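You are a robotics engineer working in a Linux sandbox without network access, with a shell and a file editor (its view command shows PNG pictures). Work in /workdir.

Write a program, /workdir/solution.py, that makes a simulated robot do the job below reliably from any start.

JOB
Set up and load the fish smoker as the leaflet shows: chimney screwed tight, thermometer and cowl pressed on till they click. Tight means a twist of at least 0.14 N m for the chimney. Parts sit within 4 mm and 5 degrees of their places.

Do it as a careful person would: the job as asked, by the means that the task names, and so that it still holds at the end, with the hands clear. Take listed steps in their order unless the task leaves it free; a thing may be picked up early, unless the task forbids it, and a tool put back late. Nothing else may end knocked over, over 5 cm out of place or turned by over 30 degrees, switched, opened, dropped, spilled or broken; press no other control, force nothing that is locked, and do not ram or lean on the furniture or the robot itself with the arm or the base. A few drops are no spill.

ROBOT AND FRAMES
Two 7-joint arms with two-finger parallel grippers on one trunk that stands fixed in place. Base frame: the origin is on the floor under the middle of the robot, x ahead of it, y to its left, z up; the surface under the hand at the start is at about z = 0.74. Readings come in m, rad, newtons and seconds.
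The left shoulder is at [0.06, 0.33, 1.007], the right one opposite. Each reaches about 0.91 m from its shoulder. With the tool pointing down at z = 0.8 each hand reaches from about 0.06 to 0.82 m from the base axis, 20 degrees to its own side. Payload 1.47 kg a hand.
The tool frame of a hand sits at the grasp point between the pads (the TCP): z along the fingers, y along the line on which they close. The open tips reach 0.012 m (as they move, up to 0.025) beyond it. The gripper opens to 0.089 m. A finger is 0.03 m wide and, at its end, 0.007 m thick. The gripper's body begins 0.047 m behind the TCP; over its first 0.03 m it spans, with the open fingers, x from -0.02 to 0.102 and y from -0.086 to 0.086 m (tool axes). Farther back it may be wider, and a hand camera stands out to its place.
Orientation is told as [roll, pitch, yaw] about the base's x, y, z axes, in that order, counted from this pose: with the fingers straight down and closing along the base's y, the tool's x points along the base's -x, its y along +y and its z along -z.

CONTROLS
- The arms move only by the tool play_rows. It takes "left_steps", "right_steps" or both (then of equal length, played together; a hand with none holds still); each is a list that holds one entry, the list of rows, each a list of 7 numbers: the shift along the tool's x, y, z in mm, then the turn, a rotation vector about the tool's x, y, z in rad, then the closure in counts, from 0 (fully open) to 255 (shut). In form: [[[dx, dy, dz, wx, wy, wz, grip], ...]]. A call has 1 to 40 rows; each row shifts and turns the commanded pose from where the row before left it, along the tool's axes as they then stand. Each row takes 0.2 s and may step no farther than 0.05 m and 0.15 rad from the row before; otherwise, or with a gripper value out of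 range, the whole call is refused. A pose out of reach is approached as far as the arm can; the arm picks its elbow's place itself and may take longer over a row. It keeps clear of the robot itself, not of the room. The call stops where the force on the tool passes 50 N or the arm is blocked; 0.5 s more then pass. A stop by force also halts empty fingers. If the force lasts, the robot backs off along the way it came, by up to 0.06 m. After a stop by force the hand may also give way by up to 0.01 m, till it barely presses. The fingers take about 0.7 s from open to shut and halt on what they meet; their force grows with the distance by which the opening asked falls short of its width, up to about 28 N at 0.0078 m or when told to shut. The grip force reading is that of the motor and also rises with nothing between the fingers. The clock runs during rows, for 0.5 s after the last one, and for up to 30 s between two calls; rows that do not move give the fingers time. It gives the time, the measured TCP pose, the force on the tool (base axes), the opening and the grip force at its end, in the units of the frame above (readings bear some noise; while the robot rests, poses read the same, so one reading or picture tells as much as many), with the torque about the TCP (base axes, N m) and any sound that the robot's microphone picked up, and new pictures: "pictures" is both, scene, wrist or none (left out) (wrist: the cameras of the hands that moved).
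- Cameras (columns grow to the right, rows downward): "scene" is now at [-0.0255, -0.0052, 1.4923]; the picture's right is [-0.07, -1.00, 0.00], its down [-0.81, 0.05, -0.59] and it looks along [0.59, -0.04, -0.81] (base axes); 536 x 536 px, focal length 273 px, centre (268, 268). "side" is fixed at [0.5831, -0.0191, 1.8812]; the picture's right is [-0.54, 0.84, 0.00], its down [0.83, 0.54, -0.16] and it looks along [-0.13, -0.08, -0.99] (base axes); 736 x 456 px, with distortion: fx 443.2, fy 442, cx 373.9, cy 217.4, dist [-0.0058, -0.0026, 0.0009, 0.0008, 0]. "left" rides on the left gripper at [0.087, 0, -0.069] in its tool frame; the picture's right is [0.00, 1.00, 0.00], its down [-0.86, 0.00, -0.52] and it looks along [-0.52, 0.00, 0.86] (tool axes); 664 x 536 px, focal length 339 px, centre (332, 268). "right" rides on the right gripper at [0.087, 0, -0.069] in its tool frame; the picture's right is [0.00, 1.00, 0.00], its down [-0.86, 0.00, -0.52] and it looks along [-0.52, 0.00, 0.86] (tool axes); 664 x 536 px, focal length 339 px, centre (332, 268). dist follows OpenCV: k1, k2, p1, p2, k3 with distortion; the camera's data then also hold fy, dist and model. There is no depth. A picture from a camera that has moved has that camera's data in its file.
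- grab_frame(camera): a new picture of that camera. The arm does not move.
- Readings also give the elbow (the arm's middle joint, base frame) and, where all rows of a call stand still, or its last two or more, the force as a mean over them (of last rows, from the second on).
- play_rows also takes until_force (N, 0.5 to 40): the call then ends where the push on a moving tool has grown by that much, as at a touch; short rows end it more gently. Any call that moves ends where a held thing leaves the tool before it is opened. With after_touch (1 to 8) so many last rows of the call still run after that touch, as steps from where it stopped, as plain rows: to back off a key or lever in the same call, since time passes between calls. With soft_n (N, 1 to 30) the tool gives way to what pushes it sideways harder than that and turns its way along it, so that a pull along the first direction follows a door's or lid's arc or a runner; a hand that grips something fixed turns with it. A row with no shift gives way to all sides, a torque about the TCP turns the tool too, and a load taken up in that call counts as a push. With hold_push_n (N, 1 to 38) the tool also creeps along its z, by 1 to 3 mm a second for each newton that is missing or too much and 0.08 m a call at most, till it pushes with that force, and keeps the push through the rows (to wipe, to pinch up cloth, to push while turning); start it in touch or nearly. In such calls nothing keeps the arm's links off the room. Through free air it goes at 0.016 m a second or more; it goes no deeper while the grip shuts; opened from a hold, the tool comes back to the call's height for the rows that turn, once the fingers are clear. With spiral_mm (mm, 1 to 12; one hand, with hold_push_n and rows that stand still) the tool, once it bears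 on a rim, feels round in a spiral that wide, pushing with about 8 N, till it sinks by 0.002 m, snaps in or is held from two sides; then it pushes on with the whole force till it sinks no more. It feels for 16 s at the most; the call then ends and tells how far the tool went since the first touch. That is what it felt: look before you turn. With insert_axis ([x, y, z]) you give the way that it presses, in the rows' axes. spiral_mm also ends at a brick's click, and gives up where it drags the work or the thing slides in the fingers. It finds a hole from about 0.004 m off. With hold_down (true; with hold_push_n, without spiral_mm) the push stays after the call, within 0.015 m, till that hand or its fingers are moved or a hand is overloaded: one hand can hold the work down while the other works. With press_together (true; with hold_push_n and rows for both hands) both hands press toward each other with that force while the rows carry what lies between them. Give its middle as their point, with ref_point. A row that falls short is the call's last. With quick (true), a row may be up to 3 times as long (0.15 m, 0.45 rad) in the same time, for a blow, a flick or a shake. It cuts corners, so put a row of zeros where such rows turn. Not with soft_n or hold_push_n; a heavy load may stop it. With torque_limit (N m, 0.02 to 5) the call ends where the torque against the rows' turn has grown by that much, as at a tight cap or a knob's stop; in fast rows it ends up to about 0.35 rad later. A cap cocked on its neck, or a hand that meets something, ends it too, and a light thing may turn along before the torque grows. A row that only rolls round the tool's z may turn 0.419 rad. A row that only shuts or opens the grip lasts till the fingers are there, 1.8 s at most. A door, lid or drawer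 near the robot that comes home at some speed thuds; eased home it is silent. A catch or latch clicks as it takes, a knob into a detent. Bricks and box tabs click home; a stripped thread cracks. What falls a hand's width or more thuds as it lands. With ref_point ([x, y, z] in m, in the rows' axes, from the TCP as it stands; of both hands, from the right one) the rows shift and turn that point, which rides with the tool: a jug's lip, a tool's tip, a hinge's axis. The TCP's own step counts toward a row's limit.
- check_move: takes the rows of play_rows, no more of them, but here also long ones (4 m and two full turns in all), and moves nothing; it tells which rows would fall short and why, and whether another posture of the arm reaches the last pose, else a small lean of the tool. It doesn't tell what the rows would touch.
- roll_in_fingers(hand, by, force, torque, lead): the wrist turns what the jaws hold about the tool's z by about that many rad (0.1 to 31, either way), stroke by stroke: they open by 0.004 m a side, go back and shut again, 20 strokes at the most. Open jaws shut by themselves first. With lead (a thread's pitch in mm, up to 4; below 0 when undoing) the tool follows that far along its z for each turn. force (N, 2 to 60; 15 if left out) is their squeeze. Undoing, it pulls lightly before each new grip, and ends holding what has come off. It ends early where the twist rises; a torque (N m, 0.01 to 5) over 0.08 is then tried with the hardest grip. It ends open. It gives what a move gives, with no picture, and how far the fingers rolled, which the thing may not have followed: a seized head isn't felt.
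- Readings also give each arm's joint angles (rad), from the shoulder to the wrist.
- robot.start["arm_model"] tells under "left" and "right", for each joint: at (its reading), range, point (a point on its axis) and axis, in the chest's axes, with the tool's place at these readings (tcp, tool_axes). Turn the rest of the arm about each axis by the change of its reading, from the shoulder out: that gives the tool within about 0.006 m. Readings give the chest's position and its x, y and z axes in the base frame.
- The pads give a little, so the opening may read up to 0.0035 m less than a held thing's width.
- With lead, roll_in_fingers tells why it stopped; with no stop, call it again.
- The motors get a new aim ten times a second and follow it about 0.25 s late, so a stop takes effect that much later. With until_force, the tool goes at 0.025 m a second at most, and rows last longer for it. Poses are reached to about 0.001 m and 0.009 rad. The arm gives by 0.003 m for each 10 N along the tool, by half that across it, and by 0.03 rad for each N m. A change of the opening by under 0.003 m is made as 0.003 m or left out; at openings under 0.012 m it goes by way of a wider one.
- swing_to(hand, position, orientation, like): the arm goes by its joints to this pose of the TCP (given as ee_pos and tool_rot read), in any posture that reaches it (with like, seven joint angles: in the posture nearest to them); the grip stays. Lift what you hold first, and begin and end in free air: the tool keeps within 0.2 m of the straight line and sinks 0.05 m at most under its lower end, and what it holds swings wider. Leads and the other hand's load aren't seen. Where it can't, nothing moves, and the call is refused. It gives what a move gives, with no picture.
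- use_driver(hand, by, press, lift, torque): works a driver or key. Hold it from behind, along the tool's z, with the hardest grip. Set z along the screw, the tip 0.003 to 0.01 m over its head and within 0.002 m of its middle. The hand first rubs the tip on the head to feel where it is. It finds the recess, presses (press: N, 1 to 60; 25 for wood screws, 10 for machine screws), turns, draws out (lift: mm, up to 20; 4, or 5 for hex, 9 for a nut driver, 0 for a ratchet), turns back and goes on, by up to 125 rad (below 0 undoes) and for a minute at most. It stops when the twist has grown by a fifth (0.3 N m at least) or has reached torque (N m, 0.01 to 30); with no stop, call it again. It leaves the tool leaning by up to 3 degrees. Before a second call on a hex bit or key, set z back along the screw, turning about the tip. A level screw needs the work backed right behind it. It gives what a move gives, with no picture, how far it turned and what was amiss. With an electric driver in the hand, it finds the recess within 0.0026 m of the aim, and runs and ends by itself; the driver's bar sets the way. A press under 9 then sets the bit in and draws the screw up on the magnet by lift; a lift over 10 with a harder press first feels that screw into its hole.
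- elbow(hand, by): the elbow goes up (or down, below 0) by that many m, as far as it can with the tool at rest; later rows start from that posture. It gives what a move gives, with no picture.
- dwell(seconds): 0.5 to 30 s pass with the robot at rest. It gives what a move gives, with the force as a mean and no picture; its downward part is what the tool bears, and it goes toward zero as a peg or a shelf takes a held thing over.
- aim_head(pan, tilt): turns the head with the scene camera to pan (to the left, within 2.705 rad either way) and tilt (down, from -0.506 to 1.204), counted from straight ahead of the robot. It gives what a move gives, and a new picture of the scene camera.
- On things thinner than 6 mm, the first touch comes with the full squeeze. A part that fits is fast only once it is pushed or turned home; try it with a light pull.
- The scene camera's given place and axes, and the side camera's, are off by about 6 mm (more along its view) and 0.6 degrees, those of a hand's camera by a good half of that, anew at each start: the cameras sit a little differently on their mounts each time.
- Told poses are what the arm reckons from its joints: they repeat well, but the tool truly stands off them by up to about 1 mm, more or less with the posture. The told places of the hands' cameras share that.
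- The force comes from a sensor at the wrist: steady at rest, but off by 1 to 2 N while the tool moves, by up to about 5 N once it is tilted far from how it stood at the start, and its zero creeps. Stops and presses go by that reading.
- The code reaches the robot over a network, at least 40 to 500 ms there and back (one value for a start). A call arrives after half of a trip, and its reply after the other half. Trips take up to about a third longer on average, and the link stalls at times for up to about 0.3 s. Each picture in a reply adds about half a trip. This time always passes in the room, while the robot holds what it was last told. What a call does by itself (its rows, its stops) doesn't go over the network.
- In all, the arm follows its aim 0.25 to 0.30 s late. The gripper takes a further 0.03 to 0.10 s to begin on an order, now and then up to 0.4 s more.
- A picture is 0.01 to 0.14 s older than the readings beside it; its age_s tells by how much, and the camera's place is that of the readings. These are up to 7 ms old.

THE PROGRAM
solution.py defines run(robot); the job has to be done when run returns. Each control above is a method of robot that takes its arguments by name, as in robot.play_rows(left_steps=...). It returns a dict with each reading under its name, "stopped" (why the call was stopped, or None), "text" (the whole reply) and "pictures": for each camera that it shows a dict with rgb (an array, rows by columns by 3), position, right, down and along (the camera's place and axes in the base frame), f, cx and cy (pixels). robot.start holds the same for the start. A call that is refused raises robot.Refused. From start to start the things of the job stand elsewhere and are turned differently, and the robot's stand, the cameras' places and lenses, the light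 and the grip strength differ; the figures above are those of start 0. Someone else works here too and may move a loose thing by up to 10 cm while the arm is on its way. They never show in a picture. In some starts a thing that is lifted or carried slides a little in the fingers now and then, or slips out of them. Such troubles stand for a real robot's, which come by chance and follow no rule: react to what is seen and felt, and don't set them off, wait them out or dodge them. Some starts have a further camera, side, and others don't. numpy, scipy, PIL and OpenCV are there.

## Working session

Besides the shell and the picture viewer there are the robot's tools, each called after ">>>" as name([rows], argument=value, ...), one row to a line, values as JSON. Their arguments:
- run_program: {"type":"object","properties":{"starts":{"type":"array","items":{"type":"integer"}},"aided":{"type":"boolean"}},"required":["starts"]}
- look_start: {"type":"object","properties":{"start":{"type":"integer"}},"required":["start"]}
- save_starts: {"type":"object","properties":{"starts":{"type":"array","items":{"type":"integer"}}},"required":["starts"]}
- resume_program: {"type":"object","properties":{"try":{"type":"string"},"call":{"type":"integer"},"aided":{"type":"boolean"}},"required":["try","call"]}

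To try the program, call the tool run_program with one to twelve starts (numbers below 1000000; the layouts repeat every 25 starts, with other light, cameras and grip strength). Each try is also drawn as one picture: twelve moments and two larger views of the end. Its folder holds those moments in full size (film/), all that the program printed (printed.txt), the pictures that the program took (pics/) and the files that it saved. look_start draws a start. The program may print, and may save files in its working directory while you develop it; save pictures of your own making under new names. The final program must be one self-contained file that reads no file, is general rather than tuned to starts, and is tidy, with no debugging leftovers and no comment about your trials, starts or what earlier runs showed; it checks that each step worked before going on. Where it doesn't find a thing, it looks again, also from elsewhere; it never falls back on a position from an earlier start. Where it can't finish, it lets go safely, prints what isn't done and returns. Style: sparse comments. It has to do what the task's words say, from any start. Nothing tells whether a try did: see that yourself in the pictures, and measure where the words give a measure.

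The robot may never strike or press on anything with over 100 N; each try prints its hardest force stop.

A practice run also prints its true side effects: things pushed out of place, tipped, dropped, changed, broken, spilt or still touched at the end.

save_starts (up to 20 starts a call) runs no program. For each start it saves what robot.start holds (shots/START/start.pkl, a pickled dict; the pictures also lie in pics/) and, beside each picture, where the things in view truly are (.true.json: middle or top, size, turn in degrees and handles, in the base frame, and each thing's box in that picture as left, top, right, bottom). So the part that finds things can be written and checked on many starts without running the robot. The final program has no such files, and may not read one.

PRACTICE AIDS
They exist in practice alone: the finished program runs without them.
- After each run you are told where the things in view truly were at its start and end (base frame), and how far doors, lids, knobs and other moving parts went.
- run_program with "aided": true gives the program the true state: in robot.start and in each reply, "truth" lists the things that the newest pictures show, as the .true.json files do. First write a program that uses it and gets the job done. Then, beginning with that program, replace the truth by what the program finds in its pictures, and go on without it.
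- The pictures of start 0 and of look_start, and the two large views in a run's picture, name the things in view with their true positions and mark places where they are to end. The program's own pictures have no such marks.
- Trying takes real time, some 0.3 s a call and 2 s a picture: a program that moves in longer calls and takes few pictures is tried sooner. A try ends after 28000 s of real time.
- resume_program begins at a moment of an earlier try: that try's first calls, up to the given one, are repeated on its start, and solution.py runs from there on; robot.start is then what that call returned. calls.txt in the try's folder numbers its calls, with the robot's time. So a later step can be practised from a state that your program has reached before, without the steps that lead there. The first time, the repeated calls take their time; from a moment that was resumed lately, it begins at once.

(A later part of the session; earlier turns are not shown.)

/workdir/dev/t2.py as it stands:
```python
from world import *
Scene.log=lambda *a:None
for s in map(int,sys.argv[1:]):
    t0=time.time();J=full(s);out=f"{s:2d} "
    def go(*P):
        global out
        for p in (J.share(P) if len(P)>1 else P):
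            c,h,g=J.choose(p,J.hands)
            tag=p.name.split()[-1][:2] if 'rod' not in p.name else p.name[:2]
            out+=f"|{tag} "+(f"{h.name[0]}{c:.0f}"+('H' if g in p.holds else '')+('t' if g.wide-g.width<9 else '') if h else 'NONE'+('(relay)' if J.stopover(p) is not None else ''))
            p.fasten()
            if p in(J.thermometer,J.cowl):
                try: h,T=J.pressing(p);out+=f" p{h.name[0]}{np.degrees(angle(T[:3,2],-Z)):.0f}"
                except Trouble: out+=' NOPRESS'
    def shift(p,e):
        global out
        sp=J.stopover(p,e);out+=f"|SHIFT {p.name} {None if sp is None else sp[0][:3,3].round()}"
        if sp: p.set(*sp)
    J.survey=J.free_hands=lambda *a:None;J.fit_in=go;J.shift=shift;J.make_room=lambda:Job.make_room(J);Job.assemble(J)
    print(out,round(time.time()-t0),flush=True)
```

```bash
cd /workdir && cat src/70_job.py src/65_find.py src/60_plan.py
```

```text
# ---------------------------------------------------------------- the scene and the plans

class Scene:
    def __init__(self, robot):
        self.state = {"sounds": set(), **robot.start}
        self.hands = [Hand(robot, self.state, name) for name in ("left", "right")]
        self.box = Part("fire box", BOX)
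        self.stand, self.board = Part("rod stand", STAND, turns=1), Part("board", BOARD, turns=1)
        self.pans = [Part("wood chip pan", PAN, self.box, flat(x, 0, 9.5), PAN_GRIPS, floor=4, rise=60) for x in (31, -31)]
        self.plate = Part("drip plate", PLATE, self.box, flat(0, 0, 38), PLATE_GRIPS,
                          floor=10, rise=35, proud=6, spread=(8, 8, 8, 8, 8, 5))
        self.chamber = Part("smoke chamber", CHAMBER, self.box, flat(0, 0, 45), CHAMBER_GRIPS, floor=4, rise=45, proud=6)
        rod = dict(grips=ROD_GRIPS, rise=125, proud=5, slants=(45, -45, 90, -90), spread=(7, 7, 1.5, 0.3, 2, 3))
        self.sprats = [Part("sprat rod", SPRATS, self.chamber, SLOTS[i], **rod) for i in (0, 2, 3, 5)]
        self.salmon = [Part("salmon rod", SALMON, self.chamber, SLOTS[i], **rod) for i in (1, 4)]
        self.lid = Part("smoker lid", LID, self.chamber, flat(0, 0, 130), LID_GRIPS, turns=1, floor=4, rise=50, proud=6)
        fitting = dict(turns=12, spread=(5, 5, 4, 8, 8, 0))
        self.chimney = Part("chimney", CHIMNEY, self.lid, flat(*COLLAR, 35), CHIMNEY_GRIPS, CHIMNEY_HOLDS,
                            rise=45, near=20, proud=8, **fitting)
        self.thermometer = Part("thermometer", THERMOMETER, self.lid, flat(*PORT, 13), THERMOMETER_GRIPS, THERMOMETER_HOLDS,
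                                rise=60, near=38, proud=18, **fitting)
        self.cowl = Part("chimney cowl", COWL, self.chimney, flat(0, 0, 30.5), COWL_GRIPS, COWL_HOLDS,
                         rise=40, near=18, proud=9, **fitting)
        self.rods, self.fittings = self.sprats + self.salmon, [self.chimney, self.thermometer, self.cowl]
        self.large = [self.box, self.stand, self.board, *self.pans, self.plate, self.chamber, self.lid]
        self.parts = self.large + self.rods + self.fittings

    def other(self, hand):
        return self.hands[hand is self.hands[0]]

    def things(self, *but):
        return [(p.shape, p.pose) for p in self.parts if p.local is not None and p not in but]

    def obstacles(self, *but):
        """The things, the leaflet that leans behind the fire box, and the wall to the right of the table."""
        if self.box.local is None:
            return self.things(*but)
        x, y = self.box.pose[:2, 3]
        return self.things(*but) + [(LEAFLET, pose((x + 125, y, TABLE), 0.42 * Y)), (WALL, pose((x, y - 650, TABLE)))]

    def locate(self, atlas, part):
        """Searches the overview for a part that stands upright; tells whether it was found."""
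        twins = [p.pose for p in self.parts if p.shape is part.shape and p is not part and p.local is not None]
        T, score = find_upright(atlas, part, part.seat[2, 3] if part.done else TABLE + part.floor, twins)
        self.log("locate", part, atlas.views, T, score)
        if score < FOUND:
            return False
        heading = (-0.3, -1, 0) if part.local is None else part.pose[:3, 0]
        if (part.done or len(part.turns) == 2) and T[:3, 0] @ heading < 0:
            T = T @ flat(0, 0, 0, np.pi)
        if part.local is not None and norm(T[:3, 3] - part.pose[:3, 3]) < 5 and angle(T[:3, 0], heading) < rad(2):
            return True
        if part.done:
            part, T = self.box, T @ inv(part.pose) @ self.box.pose
        part.set(T if part.grips else flat(*T[:2, 3], TABLE, yaw_of(T)), None)
        return True

    def patches(self, atlas, part):
        """Places on the table, or on the lid if it may have fallen there, at which a fitting seems to lie."""
        places = np.dstack([atlas.places, np.full(atlas.places.shape[:2], TABLE + 8)])
        x, y = np.moveaxis(atlas.places - self.box.pose[:2, 3], 2, 0)
        allowed = (x > -300) & (x < 135) & (np.abs(y) < 340)
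        for shape, T in self.things(part, self.board, self.stand, *self.rods, *self.fittings):
            allowed[allowed] = shape.distance(apply(inv(T), places[allowed])) > 4
        centres = atlas.blobs(part.shape.colour, TABLE + 25, allowed, 5)
        if self.lid.done and part.setbacks:
            centres += list(apply(self.lid.pose, grid(range(-90, 91, 45), (-45, 0, 45), [25])))
        fits = [find_round(atlas.views, part, centre, self.things(part)) for centre in centres]
        known = [] if part.local is None else [part.pose]
        return known + apart([found for found in fits if found[1] > 0.15], known, 20)[:3]

    def perches(self, atlas, part):
        """Places on the rails of the stand and of the chamber at which a rod seems to hang."""
        seeds = [base.pose @ flat(x, 0, z) for base, levels in ((self.stand, (98, 108)), (self.chamber, (103, 114)))
                 for x in range(-120, 121, 15) for z in levels]
        fits = [fit(atlas.views, part.shape, T, (8, 8, 3, 1, 5, 8), self.things(part)) for T in seeds]
        if part.local is not None:
            fits = [(T, score + 0.15 * np.exp(-norm(T[:2, 3] - part.pose[:2, 3]) / 30)) for T, score in fits]
        return apart(fits, [rod.pose for rod in self.rods if rod is not part and rod.local is not None], 10)[:3]

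    def hang_rods(self, views):
        """The rods hang on the stand's hooks; those with the orange fish carry the salmon."""
        hooks = [self.stand.pose @ flat(x, 0, 98) for x in HOOKS]
        hooks.sort(key=lambda T: tint(views, orange, apply(T, grid((-5, 5), (-40, -28, 28, 40), (0, -20)))))
        for rod, T in zip(self.rods, hooks):
            rod.set(T, self.stand)

    def way(self, hand, goal):
        """A clear path from where the hand is, with its load, or None."""
        balls = np.vstack([gripper_balls(hand.opening)] + ([hand.load.balls(hand.load.local)] if hand.load else []))
        return route(hand.chain, hand.pose, goal, balls, self.obstacles(hand.load) + [(OPEN_HAND, self.other(hand).pose)])

    def passable(self, hand, part, grip, goal):
        """Whether the hand could carry the part to the goal with this grip while the other one rests."""
        balls = np.vstack([gripper_balls(grip.width), part.balls(inv(grip.pose))])
        things = self.obstacles(part) + [(OPEN_HAND, self.other(hand).rest)]
        return route(hand.chain, part.pose @ grip.pose, goal, balls, things) is not None

    def picks(self, hand, part, grips):
        """The grips that this hand can take, cheapest first."""
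        poses = np.array([part.pose @ g.pose for g in grips])
        cost = np.array([g.cost for g in grips]) + np.where(poses[:, 2, 2] < -0.45, 0, np.inf)
        for T in part.failed:
            alike = (poses[:, :3, 1] @ T[:3, 1]) ** 8 + np.maximum(1 - norm(rotvec(inv(T) @ poses), axis=1) / 0.6, 0)
            cost += 2 * alike * (norm(poses[:, :3, 3] - T[:3, 3], axis=1) < 25)
        free = np.flatnonzero(np.isfinite(cost))
        if len(free):
            widths = [grips[i].wide for i in free]
            cost[free] += rate(hand.chain, poses[free], widths, self.obstacles(part), HOVER)
        return [(cost[i], grips[i]) for i in np.argsort(cost) if np.isfinite(cost[i])]

    def slants(self, part):
        """The ways by which the part slides into its seat freely."""
        skin, things = part.balls(np.eye(4)), self.things(part)
        return [0] + [x for x in part.slants if clearance(
            [part.above(part.near + s * (part.rise - part.near), s * x) for s in np.linspace(0, 1, 12)], skin, things).min() > 0.5]

    def puts(self, hand, part, grips):
        """The ways to seat the part with these grips: cost, grip, turn in the seat, and slant."""
        ways = list(itertools.product(grips, part.turns))
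        poses = np.array([part.seat @ turn @ grip.pose for grip, turn in ways])
        cost = rate(hand.chain, poses, [grip.width + 2 * RELEASE for grip, _ in ways], self.obstacles(part), CLEAR)
        slants = self.slants(part)
        ways = [(c + 0.7 * bool(x), grip, turn, x) for c, (grip, turn) in zip(cost, ways) if np.isfinite(c) for x in slants]
        reach = hand.chain.solve([part.above(part.rise, x) @ turn @ grip.pose for _, grip, turn, x in ways])[1] if ways else []
        return sorted([(way[0] + c / 2, *way[1:]) for way, c in zip(ways, reach) if np.isfinite(c)], key=first)

    def plan(self, part, hands=()):
        """The cheapest way to take the part to its seat: cost, hand and grip."""
        options = []
        for hand in hands or self.hands:
            picks = {grip: cost for cost, grip in self.picks(hand, part, part.grips)[:24]}
            if picks:
                options += [(cost + picks[grip], hand, grip, part.above(part.rise, x) @ turn @ grip.pose)
                            for cost, grip, turn, x in self.puts(hand, part, picks)]
        for cost, hand, grip, goal in sorted(options, key=first)[:12]:
            if self.passable(hand, part, grip, goal):
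                return cost, hand, grip
        return np.inf, None, None

    def meeting(self, giver, part, held):
        """Where the other hand can take a turned part along its axis: the giver's pose and the taker's grip."""
        taker, things = self.other(giver), self.obstacles(part)
        grips = [g for g in part.grips if g.cost == 0]
        n, wide = len(grips), grips[0].wide
        aloft, jaws = pose(2000 * Z), Balls(gripper_balls(part.holds[0].width + 2 * RELEASE))
        room = np.min([clearance([aloft @ backed(g.pose, b) for g in grips], gripper_balls(wide), [(jaws, aloft @ backed(held, a))])
                       for a, b in ((0, 0), (0, 25), (20, 0), (40, 0))], 0)
        pair = np.where(room > 1, 6 / (np.maximum(room, 0) + 2), np.inf)[(np.arange(n) - np.arange(n)[:, None]) % n]
        spins = np.array([flat(0, 0, 0, 2 * np.pi * i / n) for i in range(n)])
        axes = [axis for axis in directions(70) if axis[2] > -0.05 and axis[1] * taker.side > 0.2]
        best = np.inf, None, None
        for spot in self.box.pose[:3, 3] * Y + [(400, 0, 900), (380, 0, 980), (440, 0, 1050)]:
            for T in [along(spot, axis) for axis in axes]:
                crossing = giver.side * (spot[1] - backed(T @ spins @ held, 250)[:, 1, 3])
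                gives = rate(giver.chain, T @ spins @ held, [89] * n, things, CLEAR) + np.maximum(crossing + 60, 0) / 30
                if np.isfinite(gives).any():
                    takes = rate(taker.chain, T @ spins @ grips[0].pose, [wide] * n, things, HOVER)
                    cost = gives[:, None] + takes + pair
                    i, j = np.unravel_index(cost.argmin(), cost.shape)
                    best = min(best, (cost[i, j], T @ spins[i] @ held, grips[(j - i) % n]), key=first)
            if best[0] < 4:
                break
        return best

    def plan_handover(self, part, hands):
        """The cheapest grip by which one hand can pass a turned part to the other: cost, hand and grip."""
        options = [(cost + seat[0], hand, grip) for hand in hands
                   for seat in self.puts(self.other(hand), part, part.grips[:1])[:1]
                   for cost, grip in self.picks(hand, part, part.holds)[:8]]
        for cost, hand, grip in sorted(options, key=first):
            more, goal, _ = self.meeting(hand, part, grip.pose)
            if more < np.inf and self.passable(hand, part, grip, goal):
                return cost + more + 3, hand, grip
        return np.inf, None, None

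    def choose(self, part, hands):
        direct = self.plan(part, hands)
        return min(direct, self.plan_handover(part, hands), key=first) if part.holds and direct[0] > 6 else direct

    def free_places(self, part):
        """Places and their bases at which the part could wait: a slot for a rod, else its own place or the tray."""
        if part in self.rods:
            return [(slot, self.chamber) for slot in SLOTS]
        lying = pose(turn=part.pose[:3, :3])
        height = 4 - part.balls(lying)[:, 2].min()
        spots = [part.pose[:3, 3], *apply(self.stand.pose, grid((90, 30, -30), (-115, -190), [height]))]
        return [(flat(*spot, yaw) @ lying, None) for spot in spots for yaw in rad((0, 90, -90, 45, -45, 135, -135, 180))]

    def stopover(self, part, earlier=()):
        """A free place and its base from which the part can get to its seat, once the earlier parts are in theirs."""
        stood, best = (part.pose, part.on), (np.inf, None)
        for spot in self.free_places(part):
            with part.bound_for(*spot):
                T = part.seat
                free = clearance(part.above(5), part.balls(np.eye(4)), self.things(part))[0] > 2.5
                cost = self.plan(part)[0] if free else np.inf
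            if cost < best[0]:
                part.set(T, None)
                with foreseen(earlier):
                    best = min(best, (cost + self.choose(part, self.hands)[0], spot), key=first)
                part.set(*stood)
            if best[0] < (9 if part.round else 4):
                break
        return best[1]

    def pressing(self, part):
        """A hand, and the pose at which its shut fingertips rest on the middle of the fitting."""
        top, options = apply(part.seat, Z * part.shape.bounds[1][2]), []
        for hand, lean in itertools.product(self.hands, (0, 15)):
            edge = 12 if lean and part is self.thermometer else 0
            poses = np.array([tool(top, yaw, rad(lean)) @ pose((edge, 0, -tip_reach(0))) for yaw in rad(AROUND)])
            cost = rate(hand.chain, poses, [0] * len(poses), self.obstacles(part), CLEAR) + lean / 4
            options += [(c + 0.3 * norm(rotvec(inv(T) @ hand.pose)) + norm(T - hand.pose) / 500, hand, T) for c, T in zip(cost, poses)]
        cost, hand, T = min(options, key=first)
        if cost == np.inf:
            raise Trouble(f"no hand can press on the {part.name}")
        return hand, T

    def viewpoints(self, point):
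        """A hand, and poses from which it sees the point close up from three sides."""
        options = []
        for hand, back in itertools.product(self.hands, (80, 120)):
            yaws, leans = rad(grid(range(0, 360, 20), (0, 20))).T
            poses = backed(np.array([tool(point, *turn) for turn in zip(yaws, leans)]), back)
            cost = rate(hand.chain, poses, [89] * len(poses), self.obstacles(), 0, 10) + leans + back / 40
            total, chosen = 0, []
            for _ in range(3):
                i = cost.argmin()
                total, chosen = total + min(cost[i], 20), chosen + [i] * int(cost[i] < np.inf)
                cost = cost + 4 * np.maximum(1.9 - np.abs(wrap(yaws - yaws[i])), 0)
            options.append((total, hand, poses[chosen]))
        _, hand, poses = min(options, key=first)
        if len(poses) < 2:
            raise Trouble("no hand gets near enough for a look")
        return hand, poses

    def share(self, parts):
        """Deals out their places among like parts, and sorts them so that none stands in the way of a later one."""
        places, costs = [part.place for part in parts], np.zeros((len(parts), len(parts)))
        for (i, part), (j, place) in itertools.product(enumerate(parts), enumerate(places)):
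            part.place = place
            costs[i, j] = min(self.plan(part)[0], 100)
        for i, j in zip(*linear_sum_assignment(costs ** 2)):
            parts[i].place = places[j]

        def cost_as_last(last):
            with foreseen([part for part in parts if part is not last]):
                return self.plan(last)[0]

        return sorted(parts, key=cost_as_last, reverse=True)


# ---------------------------------------------------------------- finding

SEEN, FOUND, LIKELY, SURE = 0.28, 0.33, 0.4, 0.48


def likeness(views, shape, T, score):
    return score + (0.3 * (tint(views, shape.colour, apply(T, shape.marks)) - 0.5) if shape.colour else 0)


def best_fit(views, shape, T, spreads, others, pivot=np.eye(4)):
    """Fits within each spread in turn; a wider one counts only where it fits clearly better."""
    fits = [fit(views, shape, T, spread, others, pivot) for spread in spreads]
    return max(fits, key=lambda found: found[1] + 0.06 * (found is fits[0]))


def apart(fits, taken, gap):
    """The poses of the fits, best first, that keep a gap from each other and from those taken."""
    kept = []
    for T, _ in sorted(fits, key=second, reverse=True):
        if all(norm((T - U)[:2, 3]) > gap for U in taken + kept):
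            kept.append(T)
    return kept


def find_upright(atlas, part, level, twins):
    """The best pose of a part that stands on the level, away from its twins, and how well it fits."""
    guesses = atlas.guess_upright(part.shape, level, 4 + len(twins)) + ([] if part.local is None else [part.pose])
    guesses = [T for T in guesses if all(norm(T[:2, 3] - twin[:2, 3]) > 35 for twin in twins)]
    if len(part.turns) == 1:
        guesses += [T @ flat(0, 0, 0, np.pi) for T in guesses]
    fits = [fit(atlas.views, part.shape, T, part.spread) for T in guesses]
    return max([(T, likeness(atlas.views, part.shape, T, score)) for T, score in fits], key=second, default=(None, 0))


def find_round(views, part, centre, things):
    """The best pose of a turned part that lies near the centre and rests on something, and how well it fits."""
    def judged(T, spread):
        T, score = fit(views, part.shape, T, spread, things)
        room = clearance(T, part.balls(np.eye(4)), things)[0]
        return T, likeness(views, part.shape, T, score) - 0.02 * max(0, abs(room) - 4)

    fits = [judged(T, (4, 4, 4, 12, 12, 0)) for T in guess_round(views, part.shape, centre, (24, 24, 21), 6)]
    return max([judged(T, (2, 2, 2, 5, 5, 0)) for T, _ in sorted(fits, key=second)[-3:]], key=second)


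# ---------------------------------------------------------------- planning

HOVER, APPROACH, CLEAR, RELEASE = 65.0, 35.0, 42.0, 3.0
CLUTTER = Shape([oblong(1000, 1000, 55)], [block(1000, 1000, 0, 55)]), pose(TABLE * Z)
OPEN_HAND = Balls(gripper_balls(89))


def backed(poses, by):
    return poses @ pose(-Z * by)


def sweep(a, b, long_way, bend):
    """Poses from a to b, turning about the vertical the short or the long way, on a path bent aside."""
    whole = Rotation.from_matrix(b[:3, :3] @ a[:3, :3].T)
    spin = wrap(2 * np.arctan2(*whole.as_quat()[2:]))
    tilt = (Rotation.from_rotvec(-spin * Z) * whole).as_rotvec()
    spin -= long_way * np.copysign(2 * np.pi, spin)
    way = b[:3, 3] - a[:3, 3]
    n = 2 + int(max((norm(way) + 2 * norm(bend)) / 35, np.hypot(spin, norm(tilt)) / 0.135))
    return np.array([pose(a[:3, 3] + s * way + np.sin(np.pi * s) * bend, s * spin * Z) @ pose(turn=s * tilt)
                     @ pose(turn=a[:3, :3]) for s in np.linspace(0, 1, n)])


def route(chain, start, goal, balls, things):
    """A low, clear way: straight up, across above any small thing that is not known, straight down.
    At the edge of the reach it leaves the last of the climb till it is under way."""
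    def clear(path):
        return clearance(path, balls, [*things, CLUTTER]).min() > 10

    inward = unit((chain.shoulder - (start[:3, 3] + goal[:3, 3]) / 2) * [1, 1, 0])
    for bend, long_way in itertools.product((0, 70, 150), (False, True)):
        paths = (sweep(*[shifted(T, Z * max(0, level - T[2, 3])) for T in (start, goal)], long_way, bend * inward)
                 for level in np.arange(min(goal[2, 3], 950), 1200, 15))
        for path in itertools.islice(filter(clear, paths), 0, 5, 2):
            for _ in range(5):
                reached = np.isfinite(chain.solve(path)[1])
                if reached[int(path[0, 2, 3] <= start[2, 3]):].all():
                    return [*path, goal]
                path[:, 2, 3] -= min(15, path[0, 2, 3] - start[2, 3]) * np.maximum(1 - np.arange(len(path)) / 3, 0)
                if not reached[3:].all() or not clear(path):
                    break
    return None


def rate(chain, poses, widths, things, back, margin=0.0):
    """The cost of working at each pose, infinite where it is out of reach, or blocked on the way back or up."""
    room = np.full(len(poses), np.inf)
    ways = [(by, 0) for by in (0, 15, 30) if by < back] + list(itertools.product({0, back}, (0, 12, 25, 45, 70, 100, 140)))
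    for width, (by, up) in itertools.product(set(widths), ways):
        mine = (np.array(widths) == width) & (room > margin)
        if mine.any():
            room[mine] = np.minimum(room[mine], clearance(shifted(backed(poses[mine], by), up * Z), gripper_balls(width), things))
    cost, free = np.full(len(poses), np.inf), room > margin
    if free.any():
        reach = chain.solve(np.vstack([poses[free], backed(poses[free], back)]))[1].reshape(2, -1).mean(0)
        cost[free] = 5 / (room[free] + 0.5) + reach
    return cost
```

```bash
cd /workdir && cat src/80_work.py
```

```text
# ---------------------------------------------------------------- looking, picking and placing

SEATED = (4, 4, 1, 0.3, 0.3, 2)
NUDGES = [(0, 0, 0), (0, 0, 0), (0, 2, 0), (0, -2, 0), (2, 0, 0), (-2, 0, 0)]
TILTS = [(0, 0, 6), (0, 0, -6), (0, 0, 12), (0, 0, -12)]


class Worker(Scene):
    def travel(self, hand, goal):
        path = self.way(hand, goal)
        if path is None:
            raise Trouble(f"the {hand.name} hand has no clear way")
        hand.follow(path)

    def park(self, hand):
        """Draws the hand up and in, and swings it to its rest from there."""
        if norm(hand.pose - hand.rest) < 5 and not hand.twisted():
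            return
        wrist = (backed(hand.pose, 250)[:3, 3] - hand.chain.shoulder) * [1, 1, 0]
        inward = -unit(wrist) * max(0, norm(wrist) - 440)
        if norm((hand.pose - self.other(hand).pose)[:2, 3]) < 200:
            inward = inward + 130 * hand.side * Y
        high = shifted(hand.pose, inward + Z * max(0, 1070 - hand.pose[2, 3]))
        try:
            self.travel(hand, high)
        except Trouble:
            hand.play(hand.rows([shifted(backed(hand.pose, 20), 30 * Z), high], 20), until_force=10)
        hand.swing(hand.rest)

    def use(self, hand):
        self.park(self.other(hand))
        if hand.twisted():
            self.park(hand)

    def tour(self, hand, stops):
        views = []
        for T in stops:
            if norm(hand.pose - T) > 1:
                self.travel(hand, T)
            views.append(hand.look())
        return views

    def overview(self, shift):
        views = []
        for hand, (outer, inner) in zip(self.hands, ((280, 20), (-450, -170))):
            self.park(self.other(hand))
            self.park(hand)
            hand.open(89)
            shots = []
            for x, y, z, lean in ((500, outer, 1150, 30), (500, inner, 1150, 30), (430, inner, 1050, 25)):
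                self.travel(hand, tool(np.add((x, y, z), shift), 0, rad(lean)))
                shots.append(hand.picture())
            if hand.mount is None:
                hand.mount = find_mount([hand.robot.start["pictures"][hand.name], *map(first, shots)])
            views += [hand.view(*shot) for shot in shots]
        return views

    def survey(self, *sought):
        """Looks over the table, again and from elsewhere till the parts sought have shown."""
        top = [part for part in (self.plate, self.chamber, self.lid) if part.done][-1:] or [self.box]
        unseen = top + [part for part in self.large[1:] if not part.done]
        for shift in ((0, 0, 0), (-50, 50, 20), (40, 30, -25)):
            with contextlib.suppress(Trouble):
                atlas = Atlas(self.overview(shift))
                unseen = [part for part in unseen if not self.locate(atlas, part)]
                if self.box.local is None or self.stand.local is None:
                    continue
                if all(rod.local is None for rod in self.rods):
                    self.hang_rods(atlas.views)
                sought = [part for part in sought if (part in unseen if part in self.large else not self.seek(atlas, part))]
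                if not sought:
                    return

    def seek(self, atlas, part):
        """Goes up close to the places where a small part may be till it is sure how the part lies."""
        guesses = self.patches(atlas, part) if part.round else self.perches(atlas, part)
        best, part.local = (None, LIKELY), None
        for T in guesses:
            with contextlib.suppress(Trouble):
                hand, poses = self.viewpoints(T[:3, 3])
                self.use(hand)
                views = self.tour(hand, poses)
                found = (find_round(views, part, T[:3, 3], self.things()) if part.round
                         else fit(views, part.shape, T, (6, 6, 5, 4, 5, 6), self.things()))
                self.log("study", part, views, *found)
                best = max(best, found, key=second)
            if best[1] > SURE:
                break
        part.set(best[0], None)
        return part.local is not None

    def refit(self, part, views, *spreads):
        T, score = best_fit(views, part.shape, part.pose, spreads, self.things(part, *[h.load for h in self.hands]))
        self.log("fit", part, views, T, score)
        if score < SEEN:
            raise Trouble(f"the {part.name} is not where it was")
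        part.set(T, part.on)

    def refit_base(self, part, views):
        part.base.level()
        self.refit(part.base, views, SEATED)

    def refit_held(self, hand, view):
        """Measures the load, which may have slid down or turned between the pads."""
        part = hand.load
        pads, spreads = hand.pads(), [(0.1, 0.05, 7, 0.3, 0.5, 0.3), (5, 0.15, 8, 0.3, 8, 0.4)]
        if part.round:
            pads, spreads = hand.pose, [(2, 0.2, 2, 2, 4, 2), (5, 0.2, 7, 4, 12, 4)]
        elif part is self.chamber:
            spreads = [(0.1, 0.05, 1.5, 4, 0.5, 0.3), (5, 0.15, 8, 4, 8, 0.4)]
        T, score = best_fit([view], part.shape, part.pose, spreads, self.things(part), inv(part.pose) @ pads)
        self.log("held", part, [view], T, score)
        if score < SEEN:
            raise Trouble(f"the {part.name} does not sit in the fingers as it should")
        part.set(T, hand)

    def sight(self, hand, stop):
        """Views from the stop and from a pose beside it, whichever is nearer first."""
        asides = np.array([shifted(stop @ pose(v), 15 * Z) for v in (40 * Y, -40 * Y, -40 * X, 40 * X)])
        cost = rate(hand.chain, asides, [hand.opening] * 4, self.obstacles(), 0, 6)
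        stops = [asides[cost.argmin()]] * int(cost.min() < np.inf) + [stop]
        return self.tour(hand, stops[::-1] if norm(hand.pose - stop) < 5 else stops)

    def glance(self, hand, part, grip, *spreads):
        """Comes close to the grip; gives the part's pose as it shows from there, and how well that fits."""
        other = self.other(hand)
        self.travel(hand, backed(part.pose @ grip.pose, HOVER))
        hand.move(backed(part.pose @ grip.pose, APPROACH))
        view, hiding = hand.look(), self.things(part) + [(Balls(gripper_balls(other.opening)), other.pose)]
        found = best_fit([view], part.shape, part.pose, [(3, 3, 2, 2, 2, 0), *spreads], hiding)
        self.log("glance", part, [view], *found)
        return found

    def grasp(self, hand, part, grip):
        goal = part.pose @ grip.pose
        hand.move(backed(goal, APPROACH))
        if hand.feel(goal, 6, 4) < max(2.5, grip.bite - 4):
            if self.state["stopped"]:
                hand.move(backed(hand.pose, 1.5))
            short = (inv(hand.pose) @ goal)[2, 3]
            hand.shut()
            self.log("grip", part, hand, short)
            if max(grip.width - 4.5, 1.5) < hand.opening < grip.width + 2.5:
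                hand.load, hand.origin, hand.width = part, (part.pose, part.on), hand.opening
                part.set(hand.pose @ pose(short * Z) @ inv(grip.pose), hand)
                return
            hand.open(grip.wide)
        part.failed.append(goal)
        hand.move(backed(goal, HOVER))
        raise Trouble(f"the fingers did not get round the {part.name}")

    def let_go(self, hand, on):
        part = hand.load
        if part.on is hand:
            part.set(part.pose, on)
        hand.open(hand.width + 2 * RELEASE + 2)
        hand.load = None
        hand.move(backed(hand.pose, CLEAR))

    def pick(self, part):
        """Takes the part up; gives the hand that can seat it, or None if there is none."""
        measured = None
        for _ in range(4):
            cost, hand, grip = self.choose(part, self.hands)
            if measured not in (None, hand):
                _, hand, grip = min((cost + 3, hand, grip), self.choose(part, [measured]), key=first)
            if hand is None:
                return None
            self.use(hand)
            hand.open(grip.wide)
            if measured is hand:
                if self.glance(hand, part, grip)[1] < SEEN:
                    hand.move(backed(hand.pose, HOVER - APPROACH))
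                    raise Trouble(f"the {part.name} has moved")
                self.grasp(hand, part, grip)
                return self.hand_over(hand) if grip in part.holds else hand
            if part is self.lid and part.base and part.misfit()[0] > 50:
                self.refit_base(part, self.sight(hand, backed(part.seat @ grip.pose, HOVER)))
            self.refit(part, self.sight(hand, backed(part.pose @ grip.pose, HOVER)), part.spread)
            measured = hand
        raise Trouble(f"no hand suits the {part.name}")

    def hand_over(self, giver):
        part, taker = giver.load, self.other(giver)
        _, goal, grip = self.meeting(giver, part, inv(part.local))
        if goal is None:
            raise Trouble(f"the hands cannot meet with the {part.name}")
        self.travel(giver, goal)
        with contextlib.suppress(Trouble):
            self.refit_held(giver, giver.look())
        taker.open(grip.wide)
        T, score = self.glance(taker, part, grip, (7, 7, 6, 10, 10, 0))
        if score > FOUND:
            part.set(T, giver)
        self.grasp(taker, part, grip)
        taker.origin = pose(giver.origin[0][:3, 3] + 10 * Z), None
        self.let_go(giver, None)
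        self.park(giver)
        return taker

    def measure(self, hand, views):
        """Measures the load and what takes it; the lid hides the chamber, which is measured beforehand."""
        views.append(hand.look())
        self.refit_held(hand, views[-1])
        if hand.load is not self.lid:
            self.refit_base(hand.load, views)

    def carry(self, hand):
        """Carries the load to the entry of its seat; gives the slant of the way in."""
        part = hand.load
        for _, _, turn, slant in self.puts(hand, part, [Held(hand)]):
            path = self.way(hand, part.above(part.rise, slant) @ turn @ inv(part.local))
            if path:
                part.local = part.local @ inv(turn)
                hand.follow(path)
                return slant
        raise Trouble(f"the {part.name} has no way to its place")

    def enter(self, hand, slant):
        """Takes the load from the entry to just above its seat."""
        part = hand.load
        entry = part.above(part.rise, slant) @ inv(part.local)
        hand.move(entry)
        if hand.feel(part.above(part.near) @ inv(part.local), 10, 5) > 6:
            hand.move(entry)
            raise Trouble(f"the {part.name} catches on its way in")

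    def wiggle(self, hand, aim):
        """Circles and twists the load lightly on its rim, so that it sinks in."""
        seat, turns = hand.load.seat, np.linspace(0, 2 * np.pi, 30)
        sizes = np.sqrt(np.abs(np.sin(turns / 2)))
        steps = [flat(2.5 * s * np.sin(3 * a), 2.5 * s * np.cos(3 * a), -1.5, rad(1.2) * s * np.sin(2 * a)) for a, s in zip(turns, sizes)]
        hand.play(hand.rows([seat @ step @ inv(seat) @ aim for step in steps]) + hand.still(2))

    def lower(self, hand):
        """Takes the load to its seat and down till it rests; tries to either side where it catches on an edge."""
        part, views = hand.load, []
        slant = self.carry(hand)
        self.measure(hand, views)
        self.enter(hand, slant)
        for x, y, tilt in NUDGES + TILTS * (part is self.thermometer):
            self.measure(hand, views)
            aim, views = part.seat @ inv(part.local), []
            pads = aim @ inv(hand.pose) @ hand.pads()
            aim = pads @ pose((x, y, 0), rad(tilt) * Y) @ inv(pads) @ aim
            hand.move(shifted(aim, (part.near - 2) * Z))
            hand.feel(shifted(aim, -6 * Z), 10 if part.round else 6, 1.2)
            self.log("down", part, hand, aim)
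            for _ in range(3 * (part is self.lid)):
                if hand.holds() and hand.pose[2, 3] - aim[2, 3] > 1.1:
                    self.wiggle(hand, aim)
                    self.log("down", part, hand, aim)
            if not hand.holds():
                raise Trouble(f"the {part.name} left the fingers")
            if hand.pose[2, 3] - aim[2, 3] < part.proud:
                return
            hand.move(shifted(aim, (part.near + 3) * Z))
        raise Trouble(f"the {part.name} does not go down into its place")

    def set_down(self, hand):
        """Takes the load to a seat that leaves it room all round."""
        self.enter(hand, self.carry(hand))
        hand.feel(hand.load.above(-20) @ inv(hand.load.local), 6, 1.5)

    def put_back(self, hand):
        """Stands the load where it came from, or failing that on whatever is below it."""
        part, (T, on) = hand.load, hand.origin
        try:
            with part.bound_for(T, None):
                self.set_down(hand)
        except Trouble:
            if hand.holds():
                hand.feel(shifted(hand.pose, -350 * Z), 6, 4)
        if hand.holds():
            part.set(part.pose, on)

    def empty(self, hand):
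        """Frees the hand. A load that has slipped out is first looked for at the nearer end of its way."""
        part = hand.load
        hand.play(hand.still(4))
        if hand.holds():
            with contextlib.suppress(Trouble):
                self.park(self.other(hand))
            self.put_back(hand)
        if not hand.holds():
            part.set(*min(hand.origin, (part.seat, part.base), key=lambda end: norm((end[0] - part.pose)[:2, 3])))
        self.let_go(hand, None)
```

```bash
cd /workdir && cat src/90_run.py src/35_arm.py
```

```text
# ---------------------------------------------------------------- the job

TWIST = 0.21


class Job(Worker):
    def tighten(self, hand):
        """Turns on in small steps; tells whether the wrist has come to bear the twist."""
        idle = hand.read("wrist_torque")[2]
        hand.shut()
        for _ in range(45):
            hand.play([[0, 0, 0, 0, 0, 0.015, hand.grip]] + hand.still(2))
            self.log("twist", hand.load, round(hand.read("wrist_torque")[2] - idle, 2))
            if hand.read("wrist_torque")[2] - idle > TWIST - 0.02:
                return hand.holds()
        return False

    def screw(self, hand):
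        """Runs the chimney down its thread; if it binds early or does not come tight, it is taken out again."""
        rolled = 0
        for _ in range(3):
            stopped = hand.call("roll_in_fingers", hand=hand.name, by=20, force=20, torque=TWIST, lead=2)
            rolled += abs(self.state["fingers rolled"])
            self.log("roll", hand.load, rolled, hand.pose[:3, 3], stopped)
            if stopped:
                break
        if rolled < 3 * np.pi or not self.tighten(hand):
            for _ in range(2):
                if hand.call("roll_in_fingers", hand=hand.name, by=-20, force=20, lead=-2):
                    break
            hand.shut()
            raise Trouble("the chimney does not come tight")
        self.chimney.fasten()

    def press(self, part):
        """Presses on the fitting with the shut fingertips till it clicks."""
        hand, goal = self.pressing(part)
        self.use(hand)
        hand.shut()
        self.travel(hand, shifted(goal, 28 * Z))
        for force in (30, 38):
            hand.feel(shifted(goal, -40 * Z), force, 1.5, soft_n=3)
            self.log("down", part, hand, goal)
            if self.state["sounds"] & {"snap", "click"}:
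                part.fasten()
            if part.done or hand.pose[2, 3] < goal[2, 3] - 5:
                break
        hand.move(shifted(goal, CLEAR * Z))
        if not part.done:
            raise Trouble(f"the {part.name} does not click")

    def check(self, hand, part):
        views = self.sight(hand, hand.pose)
        part.level()
        if part not in (self.chamber, self.lid):
            with contextlib.suppress(Trouble):
                self.refit_base(part, views)
        self.refit(part, views, (3, 3, 1, 1, 1, 2), (5, 5, 10, 6, 6, 4))
        aside, raised, turned = part.misfit()
        self.log("misfit", part, part.misfit())
        if aside > 3.5 or raised > 4 or turned > 4.5:
            raise Trouble(f"the {part.name} sits {aside:.1f} mm aside, {raised:.1f} mm high and {turned:.1f} degrees off")
        part.done = True

    def shift(self, part, earlier=()):
        """Moves the part to a stopover, if there is one."""
        spot = self.stopover(part, earlier)
        if spot:
            with part.bound_for(*spot):
                hand = self.pick(part)
                if hand:
                    (self.lower if part.base else self.set_down)(hand)
                    self.let_go(hand, part.base)
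            if part.round:
                self.find(part)

    def make_room(self):
        """Moves aside the fittings that the smoker would wall in."""
        for i, part in enumerate(self.fittings):
            earlier = [self.chamber, self.lid, *self.fittings[:i]]
            with foreseen(earlier):
                walled_in = part.local is not None and self.choose(part, self.hands)[0] > 11
            if walled_in:
                with contextlib.suppress(Trouble):
                    self.shift(part, earlier)
                self.free_hands()

    def fetch(self, part):
        """Takes the part up, by way of a stopover where no single grip gets it to its seat."""
        hand = self.pick(part)
        if hand is None:
            self.shift(part)
            hand = self.pick(part)
        if hand is None:
            raise Trouble(f"no grip takes the {part.name} to its place")
        return hand

    def seat(self, part):
        hand = self.fetch(part)
        self.state["sounds"] = set()
        self.lower(hand)
        if part is self.chimney:
            self.screw(hand)
        self.let_go(hand, part.base)
        if not part.round:
            self.check(hand, part)
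        elif not part.done:
            self.press(part)

    def free_hands(self):
        for hand in self.hands:
            if hand.load:
                with contextlib.suppress(Trouble):
                    self.empty(hand)

    def find(self, *parts):
        self.survey(*parts)
        for part in parts:
            if part.local is None:
                raise Trouble(f"the {part.name} is nowhere to be seen")

    def fit_in(self, *parts):
        """Seats the parts one by one; one that keeps failing waits for the others."""
        unknown = [part for part in (self.box, self.stand, *parts) if part.local is None]
        if unknown:
            self.find(*unknown)
        queue = self.share(parts) if len(parts) > 1 else list(parts)
        while queue:
            part = queue[0]
            try:
                if part.setbacks:
                    self.find(part)
                self.seat(part)
            except Trouble as trouble:
                part.setbacks += 1
                if part.setbacks == 6:
                    raise
                print(f"Trying again: {trouble}.")
                self.free_hands()
                if part.setbacks % 2 == 0:
                    queue.append(queue.pop(0))
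            queue = [part for part in queue if not part.done]

    def assemble(self):
        self.survey(*self.large, *self.fittings)
        self.fit_in(*self.pans)
        self.fit_in(self.plate)
        self.make_room()
        self.fit_in(self.chamber)
        self.fit_in(*self.sprats)
        self.fit_in(*self.salmon)
        self.fit_in(self.lid)
        self.survey(*self.fittings)
        for part in self.fittings:
            self.fit_in(part)

    def run(self):
        try:
            self.assemble()
        except Exception as trouble:
            print(f"Giving up: {trouble}.")
            self.free_hands()
        for hand in self.hands[::-1]:
            with contextlib.suppress(Trouble):
                self.park(hand)
        left = [part.name for part in self.parts if part.grips and not part.done]
        print("Not done: " + ", ".join(left) if left else "The smoker is set up and loaded.")


def run(robot):
    Job(robot).run()

# ---------------------------------------------------------------- arms

OUT_OF_REACH = "out of reach"


class Chain:
    """Kinematics of one arm, for many poses at a time."""
    HOME = np.array([0, -0.2, 0, 2.0, 0, 1.3, 0])

    def __init__(self, model, chest):
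        self.at = np.array(model["at"])
        self.limits = np.array(model["range"])
        self.axes = unit(np.array(model["axis"]) @ chest[:3, :3].T)
        self.points = apply(chest, np.array(model["point"]) * 1000)
        self.tcp = chest @ frame(np.array(model["tcp"]) * 1000, model["tool_axes"][2], model["tool_axes"][1])
        self.shoulder = self.points[0]

    def forward(self, q):
        R, t = np.tile(np.eye(3), (len(q), 1, 1)), np.zeros((len(q), 3))
        axes, points = [], []
        for a, p, d in zip(self.axes, self.points, (q - self.at).T):
            axes.append(R @ a)
            points.append(R @ p + t)
            K = np.cross(np.eye(3), a)
            R = R @ (np.eye(3) + np.sin(d)[:, None, None] * K + (1 - np.cos(d))[:, None, None] * (K @ K))
            t = points[-1] - R @ p
        return R @ self.tcp[:3, :3], R @ self.tcp[:3, 3] + t, np.stack(axes, 1), np.stack(points, 1)

    def solve(self, poses):
        """Joint angles with the elbow up, and a cost that is infinite out of reach."""
        poses = np.array(poses).reshape(-1, 4, 4)
        q = np.tile(self.HOME, (len(poses), 1))
        out = poses[:, :3, 3] - 250 * poses[:, :3, 2] - self.shoulder
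        q[:, 0] = np.arctan2(out[:, 1], out[:, 0]) * self.axes[0, 2]
        R = self.forward(q)[0]
        twist = Rotation.from_matrix(R.transpose(0, 2, 1) @ poses[:, :3, :3]).as_quat()
        q[:, 6] = wrap(2 * np.arctan2(twist[:, 2], twist[:, 3])) * np.sign(self.axes[6] @ self.tcp[:3, 2])
        free = [0, 1, 3, 4, 5, 6]
        for _ in range(30):
            R, p, axes, points = self.forward(q)
            miss = np.c_[(poses[:, :3, 3] - p) / 300, rotvec(poses[:, :3, :3] @ R.transpose(0, 2, 1))]
            J = np.concatenate([np.cross(axes, p[:, None] - points) / 300, axes], 2)[:, free]
            step = np.linalg.solve(J @ J.transpose(0, 2, 1) + 1e-3 * np.eye(6), J @ miss[..., None])[..., 0]
            q[:, free] += step * np.minimum(1, 0.4 / (norm(step, axis=1, keepdims=True) + 1e-9))
            q[:, 3] = np.maximum(q[:, 3], 0.45)
        q[:, 6] = wrap(q[:, 6])
        room = np.minimum(q - self.limits[:, 0], self.limits[:, 1] - q).min(1)
        cost = (10 * np.maximum(1.2 - q[:, 3], 0) ** 2 + 3 * np.maximum(0.8 - room, 0)
                + 3 * np.maximum(0.55 - q[:, 5], 0) + 0.5 * np.maximum(np.abs(q[:, 4]) - 0.9, 0))
        bad = (norm(miss, axis=1) > 0.003) | (q[:, 3] < 0.56) | (room < 0.25) | (q[:, 5] < 0.08)
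        return q, np.where(bad, np.inf, cost)


class Hand:
    def __init__(self, robot, state, name):
        self.robot, self.state, self.name = robot, state, name
        chest = pose(np.array(state["chest position"]) * 1000, np.array(state["chest axes"]).T)
        self.chain = Chain(state["arm_model"][name], chest)
        self.side = 1 if name == "left" else -1
        self.rest = tool((300, self.side * 440, 1080), 0)
        self.grip, self.mount = 0, None
        self.load = self.origin = self.width = None

    def read(self, what):
        return np.array(self.state[f"{self.name}_{what}"])

    @property
    def pose(self):
        return pose(self.read("ee_pos") * 1000, Rotation.from_euler("xyz", self.read("tool_rot")).as_matrix() @ DOWN)

    @property
    def opening(self):
        return float(self.read("opening")) * 1000

    def pads(self):
        """An upright frame between the finger tips, with y along the line on which they close."""
        return frame(apply(self.pose, Z * (tip_reach(self.opening) - 8)), Z, self.pose[:3, 1])

    def call(self, control, **arguments):
        try:
            reply = getattr(self.robot, control)(**arguments)
        except self.robot.Refused as refusal:
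            raise Trouble(f"{control} was refused: {refusal}") from refusal
        self.state.update(reply)
        self.state["sounds"] |= set(re.findall(r"\w+", str(reply.get("heard", ""))))
        return reply["stopped"] or OUT_OF_REACH * (OUT_OF_REACH in reply["text"])

    def rows(self, goals, step=40.0, spin=0.14):
        rows, T = [], self.pose
        for goal in goals:
            way, turn = goal[:3, 3] - T[:3, 3], rotvec(inv(T) @ goal)
            n = int(max(1, np.ceil(norm(way) / step), np.ceil(norm(turn) / spin)))
            for i in range(n):
                R = (T @ pose(turn=turn * i / n))[:3, :3]
                rows.append([*map(float, R.T @ way / n), *map(float, turn / n), self.grip])
            T = goal
        return rows

    def still(self, n):
        return [[0, 0, 0, 0, 0, 0, self.grip] for _ in range(n)]

    def play(self, rows, **how):
        for i in range(0, len(rows), 40):
            stopped = self.call("play_rows", pictures="none", **{self.name + "_steps": [rows[i:i + 40]]}, **how)
            if stopped:
                return stopped

    def move(self, *goals, step=40.0):
        """Goes through the goals; where a row falls a little short, it goes on from there."""
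        for _ in range(3):
            stopped = self.play(self.rows(goals, step) + self.still(2))
            gaps = [norm(self.pose[:3, 3] - T[:3, 3]) + 20 * norm(rotvec(inv(T) @ self.pose)) for T in goals]
            if stopped not in (None, OUT_OF_REACH) or min(gaps) > 20:
                break
            if gaps[-1] < 3:
                return
            goals = goals[min(np.argmin(gaps) + 1, len(goals) - 1):]
        if stopped not in (None, OUT_OF_REACH) or gaps[-1] > 6:
            raise Trouble(f"the {self.name} hand was held up: {stopped or OUT_OF_REACH}")

    def follow(self, path):
        """Goes along a path through free air in stretches, raising the elbow wherever it has sunk aside."""
        for stretch in np.array_split(path, 1 + len(path) // 9):
            self.move(*stretch)
            if self.sag() > 70:
                self.call("elbow", hand=self.name, by=0.3)

    def feel(self, goal, force, step, **how):
        """Goes toward the goal till it touches something; gives the way that is left."""
        self.play(self.rows([goal], step) + self.still(1), until_force=force, **how)
        return norm(goal[:3, 3] - self.pose[:3, 3])

    def open(self, width):
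        self.grip = int(np.clip((88.9 - width) / 0.35, 0, 255))
        self.play(self.still(3))

    def shut(self):
        self.grip = 255
        self.play(self.still(4))

    def holds(self):
        return self.opening > max(self.width - 3, 1.5)

    def swing(self, T):
        self.call("swing_to", hand=self.name, position=(T[:3, 3] / 1000).tolist(), like=self.chain.solve(T)[0][0].tolist(),
                  orientation=Rotation.from_matrix(T[:3, :3] @ DOWN).as_euler("xyz").tolist())

    def sag(self):
        """How far the elbow is from the place that the plans count on."""
        elbows = self.chain.forward(np.array([self.read("joint angles"), self.chain.solve(self.pose)[0][0]]))[3][:, 3]
        return norm(elbows[0] - elbows[1])

    def twisted(self):
        return self.sag() > 110 or abs(self.read("joint angles")[6] - self.chain.solve(self.pose)[0][0, 6]) > 1.5

    def picture(self):
        return self.robot.grab_frame(camera=self.name)["pictures"][self.name], self.pose

    def view(self, picture, T):
        loads = [(self.load.shape, self.load.pose)] if self.load else []
        return View(picture, T @ self.mount, free_pixels(picture, self.mount, self.opening), loads)

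    def look(self):
        return self.view(*self.picture())
```

```bash
cd /workdir && (python dev/t2.py 1 12 & python dev/t2.py 21 24; wait)
```

```text
21 |pa l2|pa r1|pl l2|ch r0|sp r1|sp r1|sp r1|sp l1|sa r1|sa r1|li r1|ch l5H|th l4 pr0|co l1 pr0 15
 1 |pa r1|pa r1|pl r1|ch r0|sp NONE(relay)|sp r1|sp r1|sp r1|sa r3|sa r1|li r0|ch l4H|th r4 pr15|co r1 pr0 23
24 |pa r1|pa NONE(relay)|pl l1|ch r0|sp l1|sp l1|sp l1|sp l0|sa l1|sa l1|li r1|ch r0|th l11t pl0|co r1 pr0 12
12 |pa r1|pa r1|pl r1|ch r0|sp r1|sp l1|sp l1|sp l0|sa r1|sa l1|li r1|ch l8H|th r3 pr0|co l1 pr0 17
```

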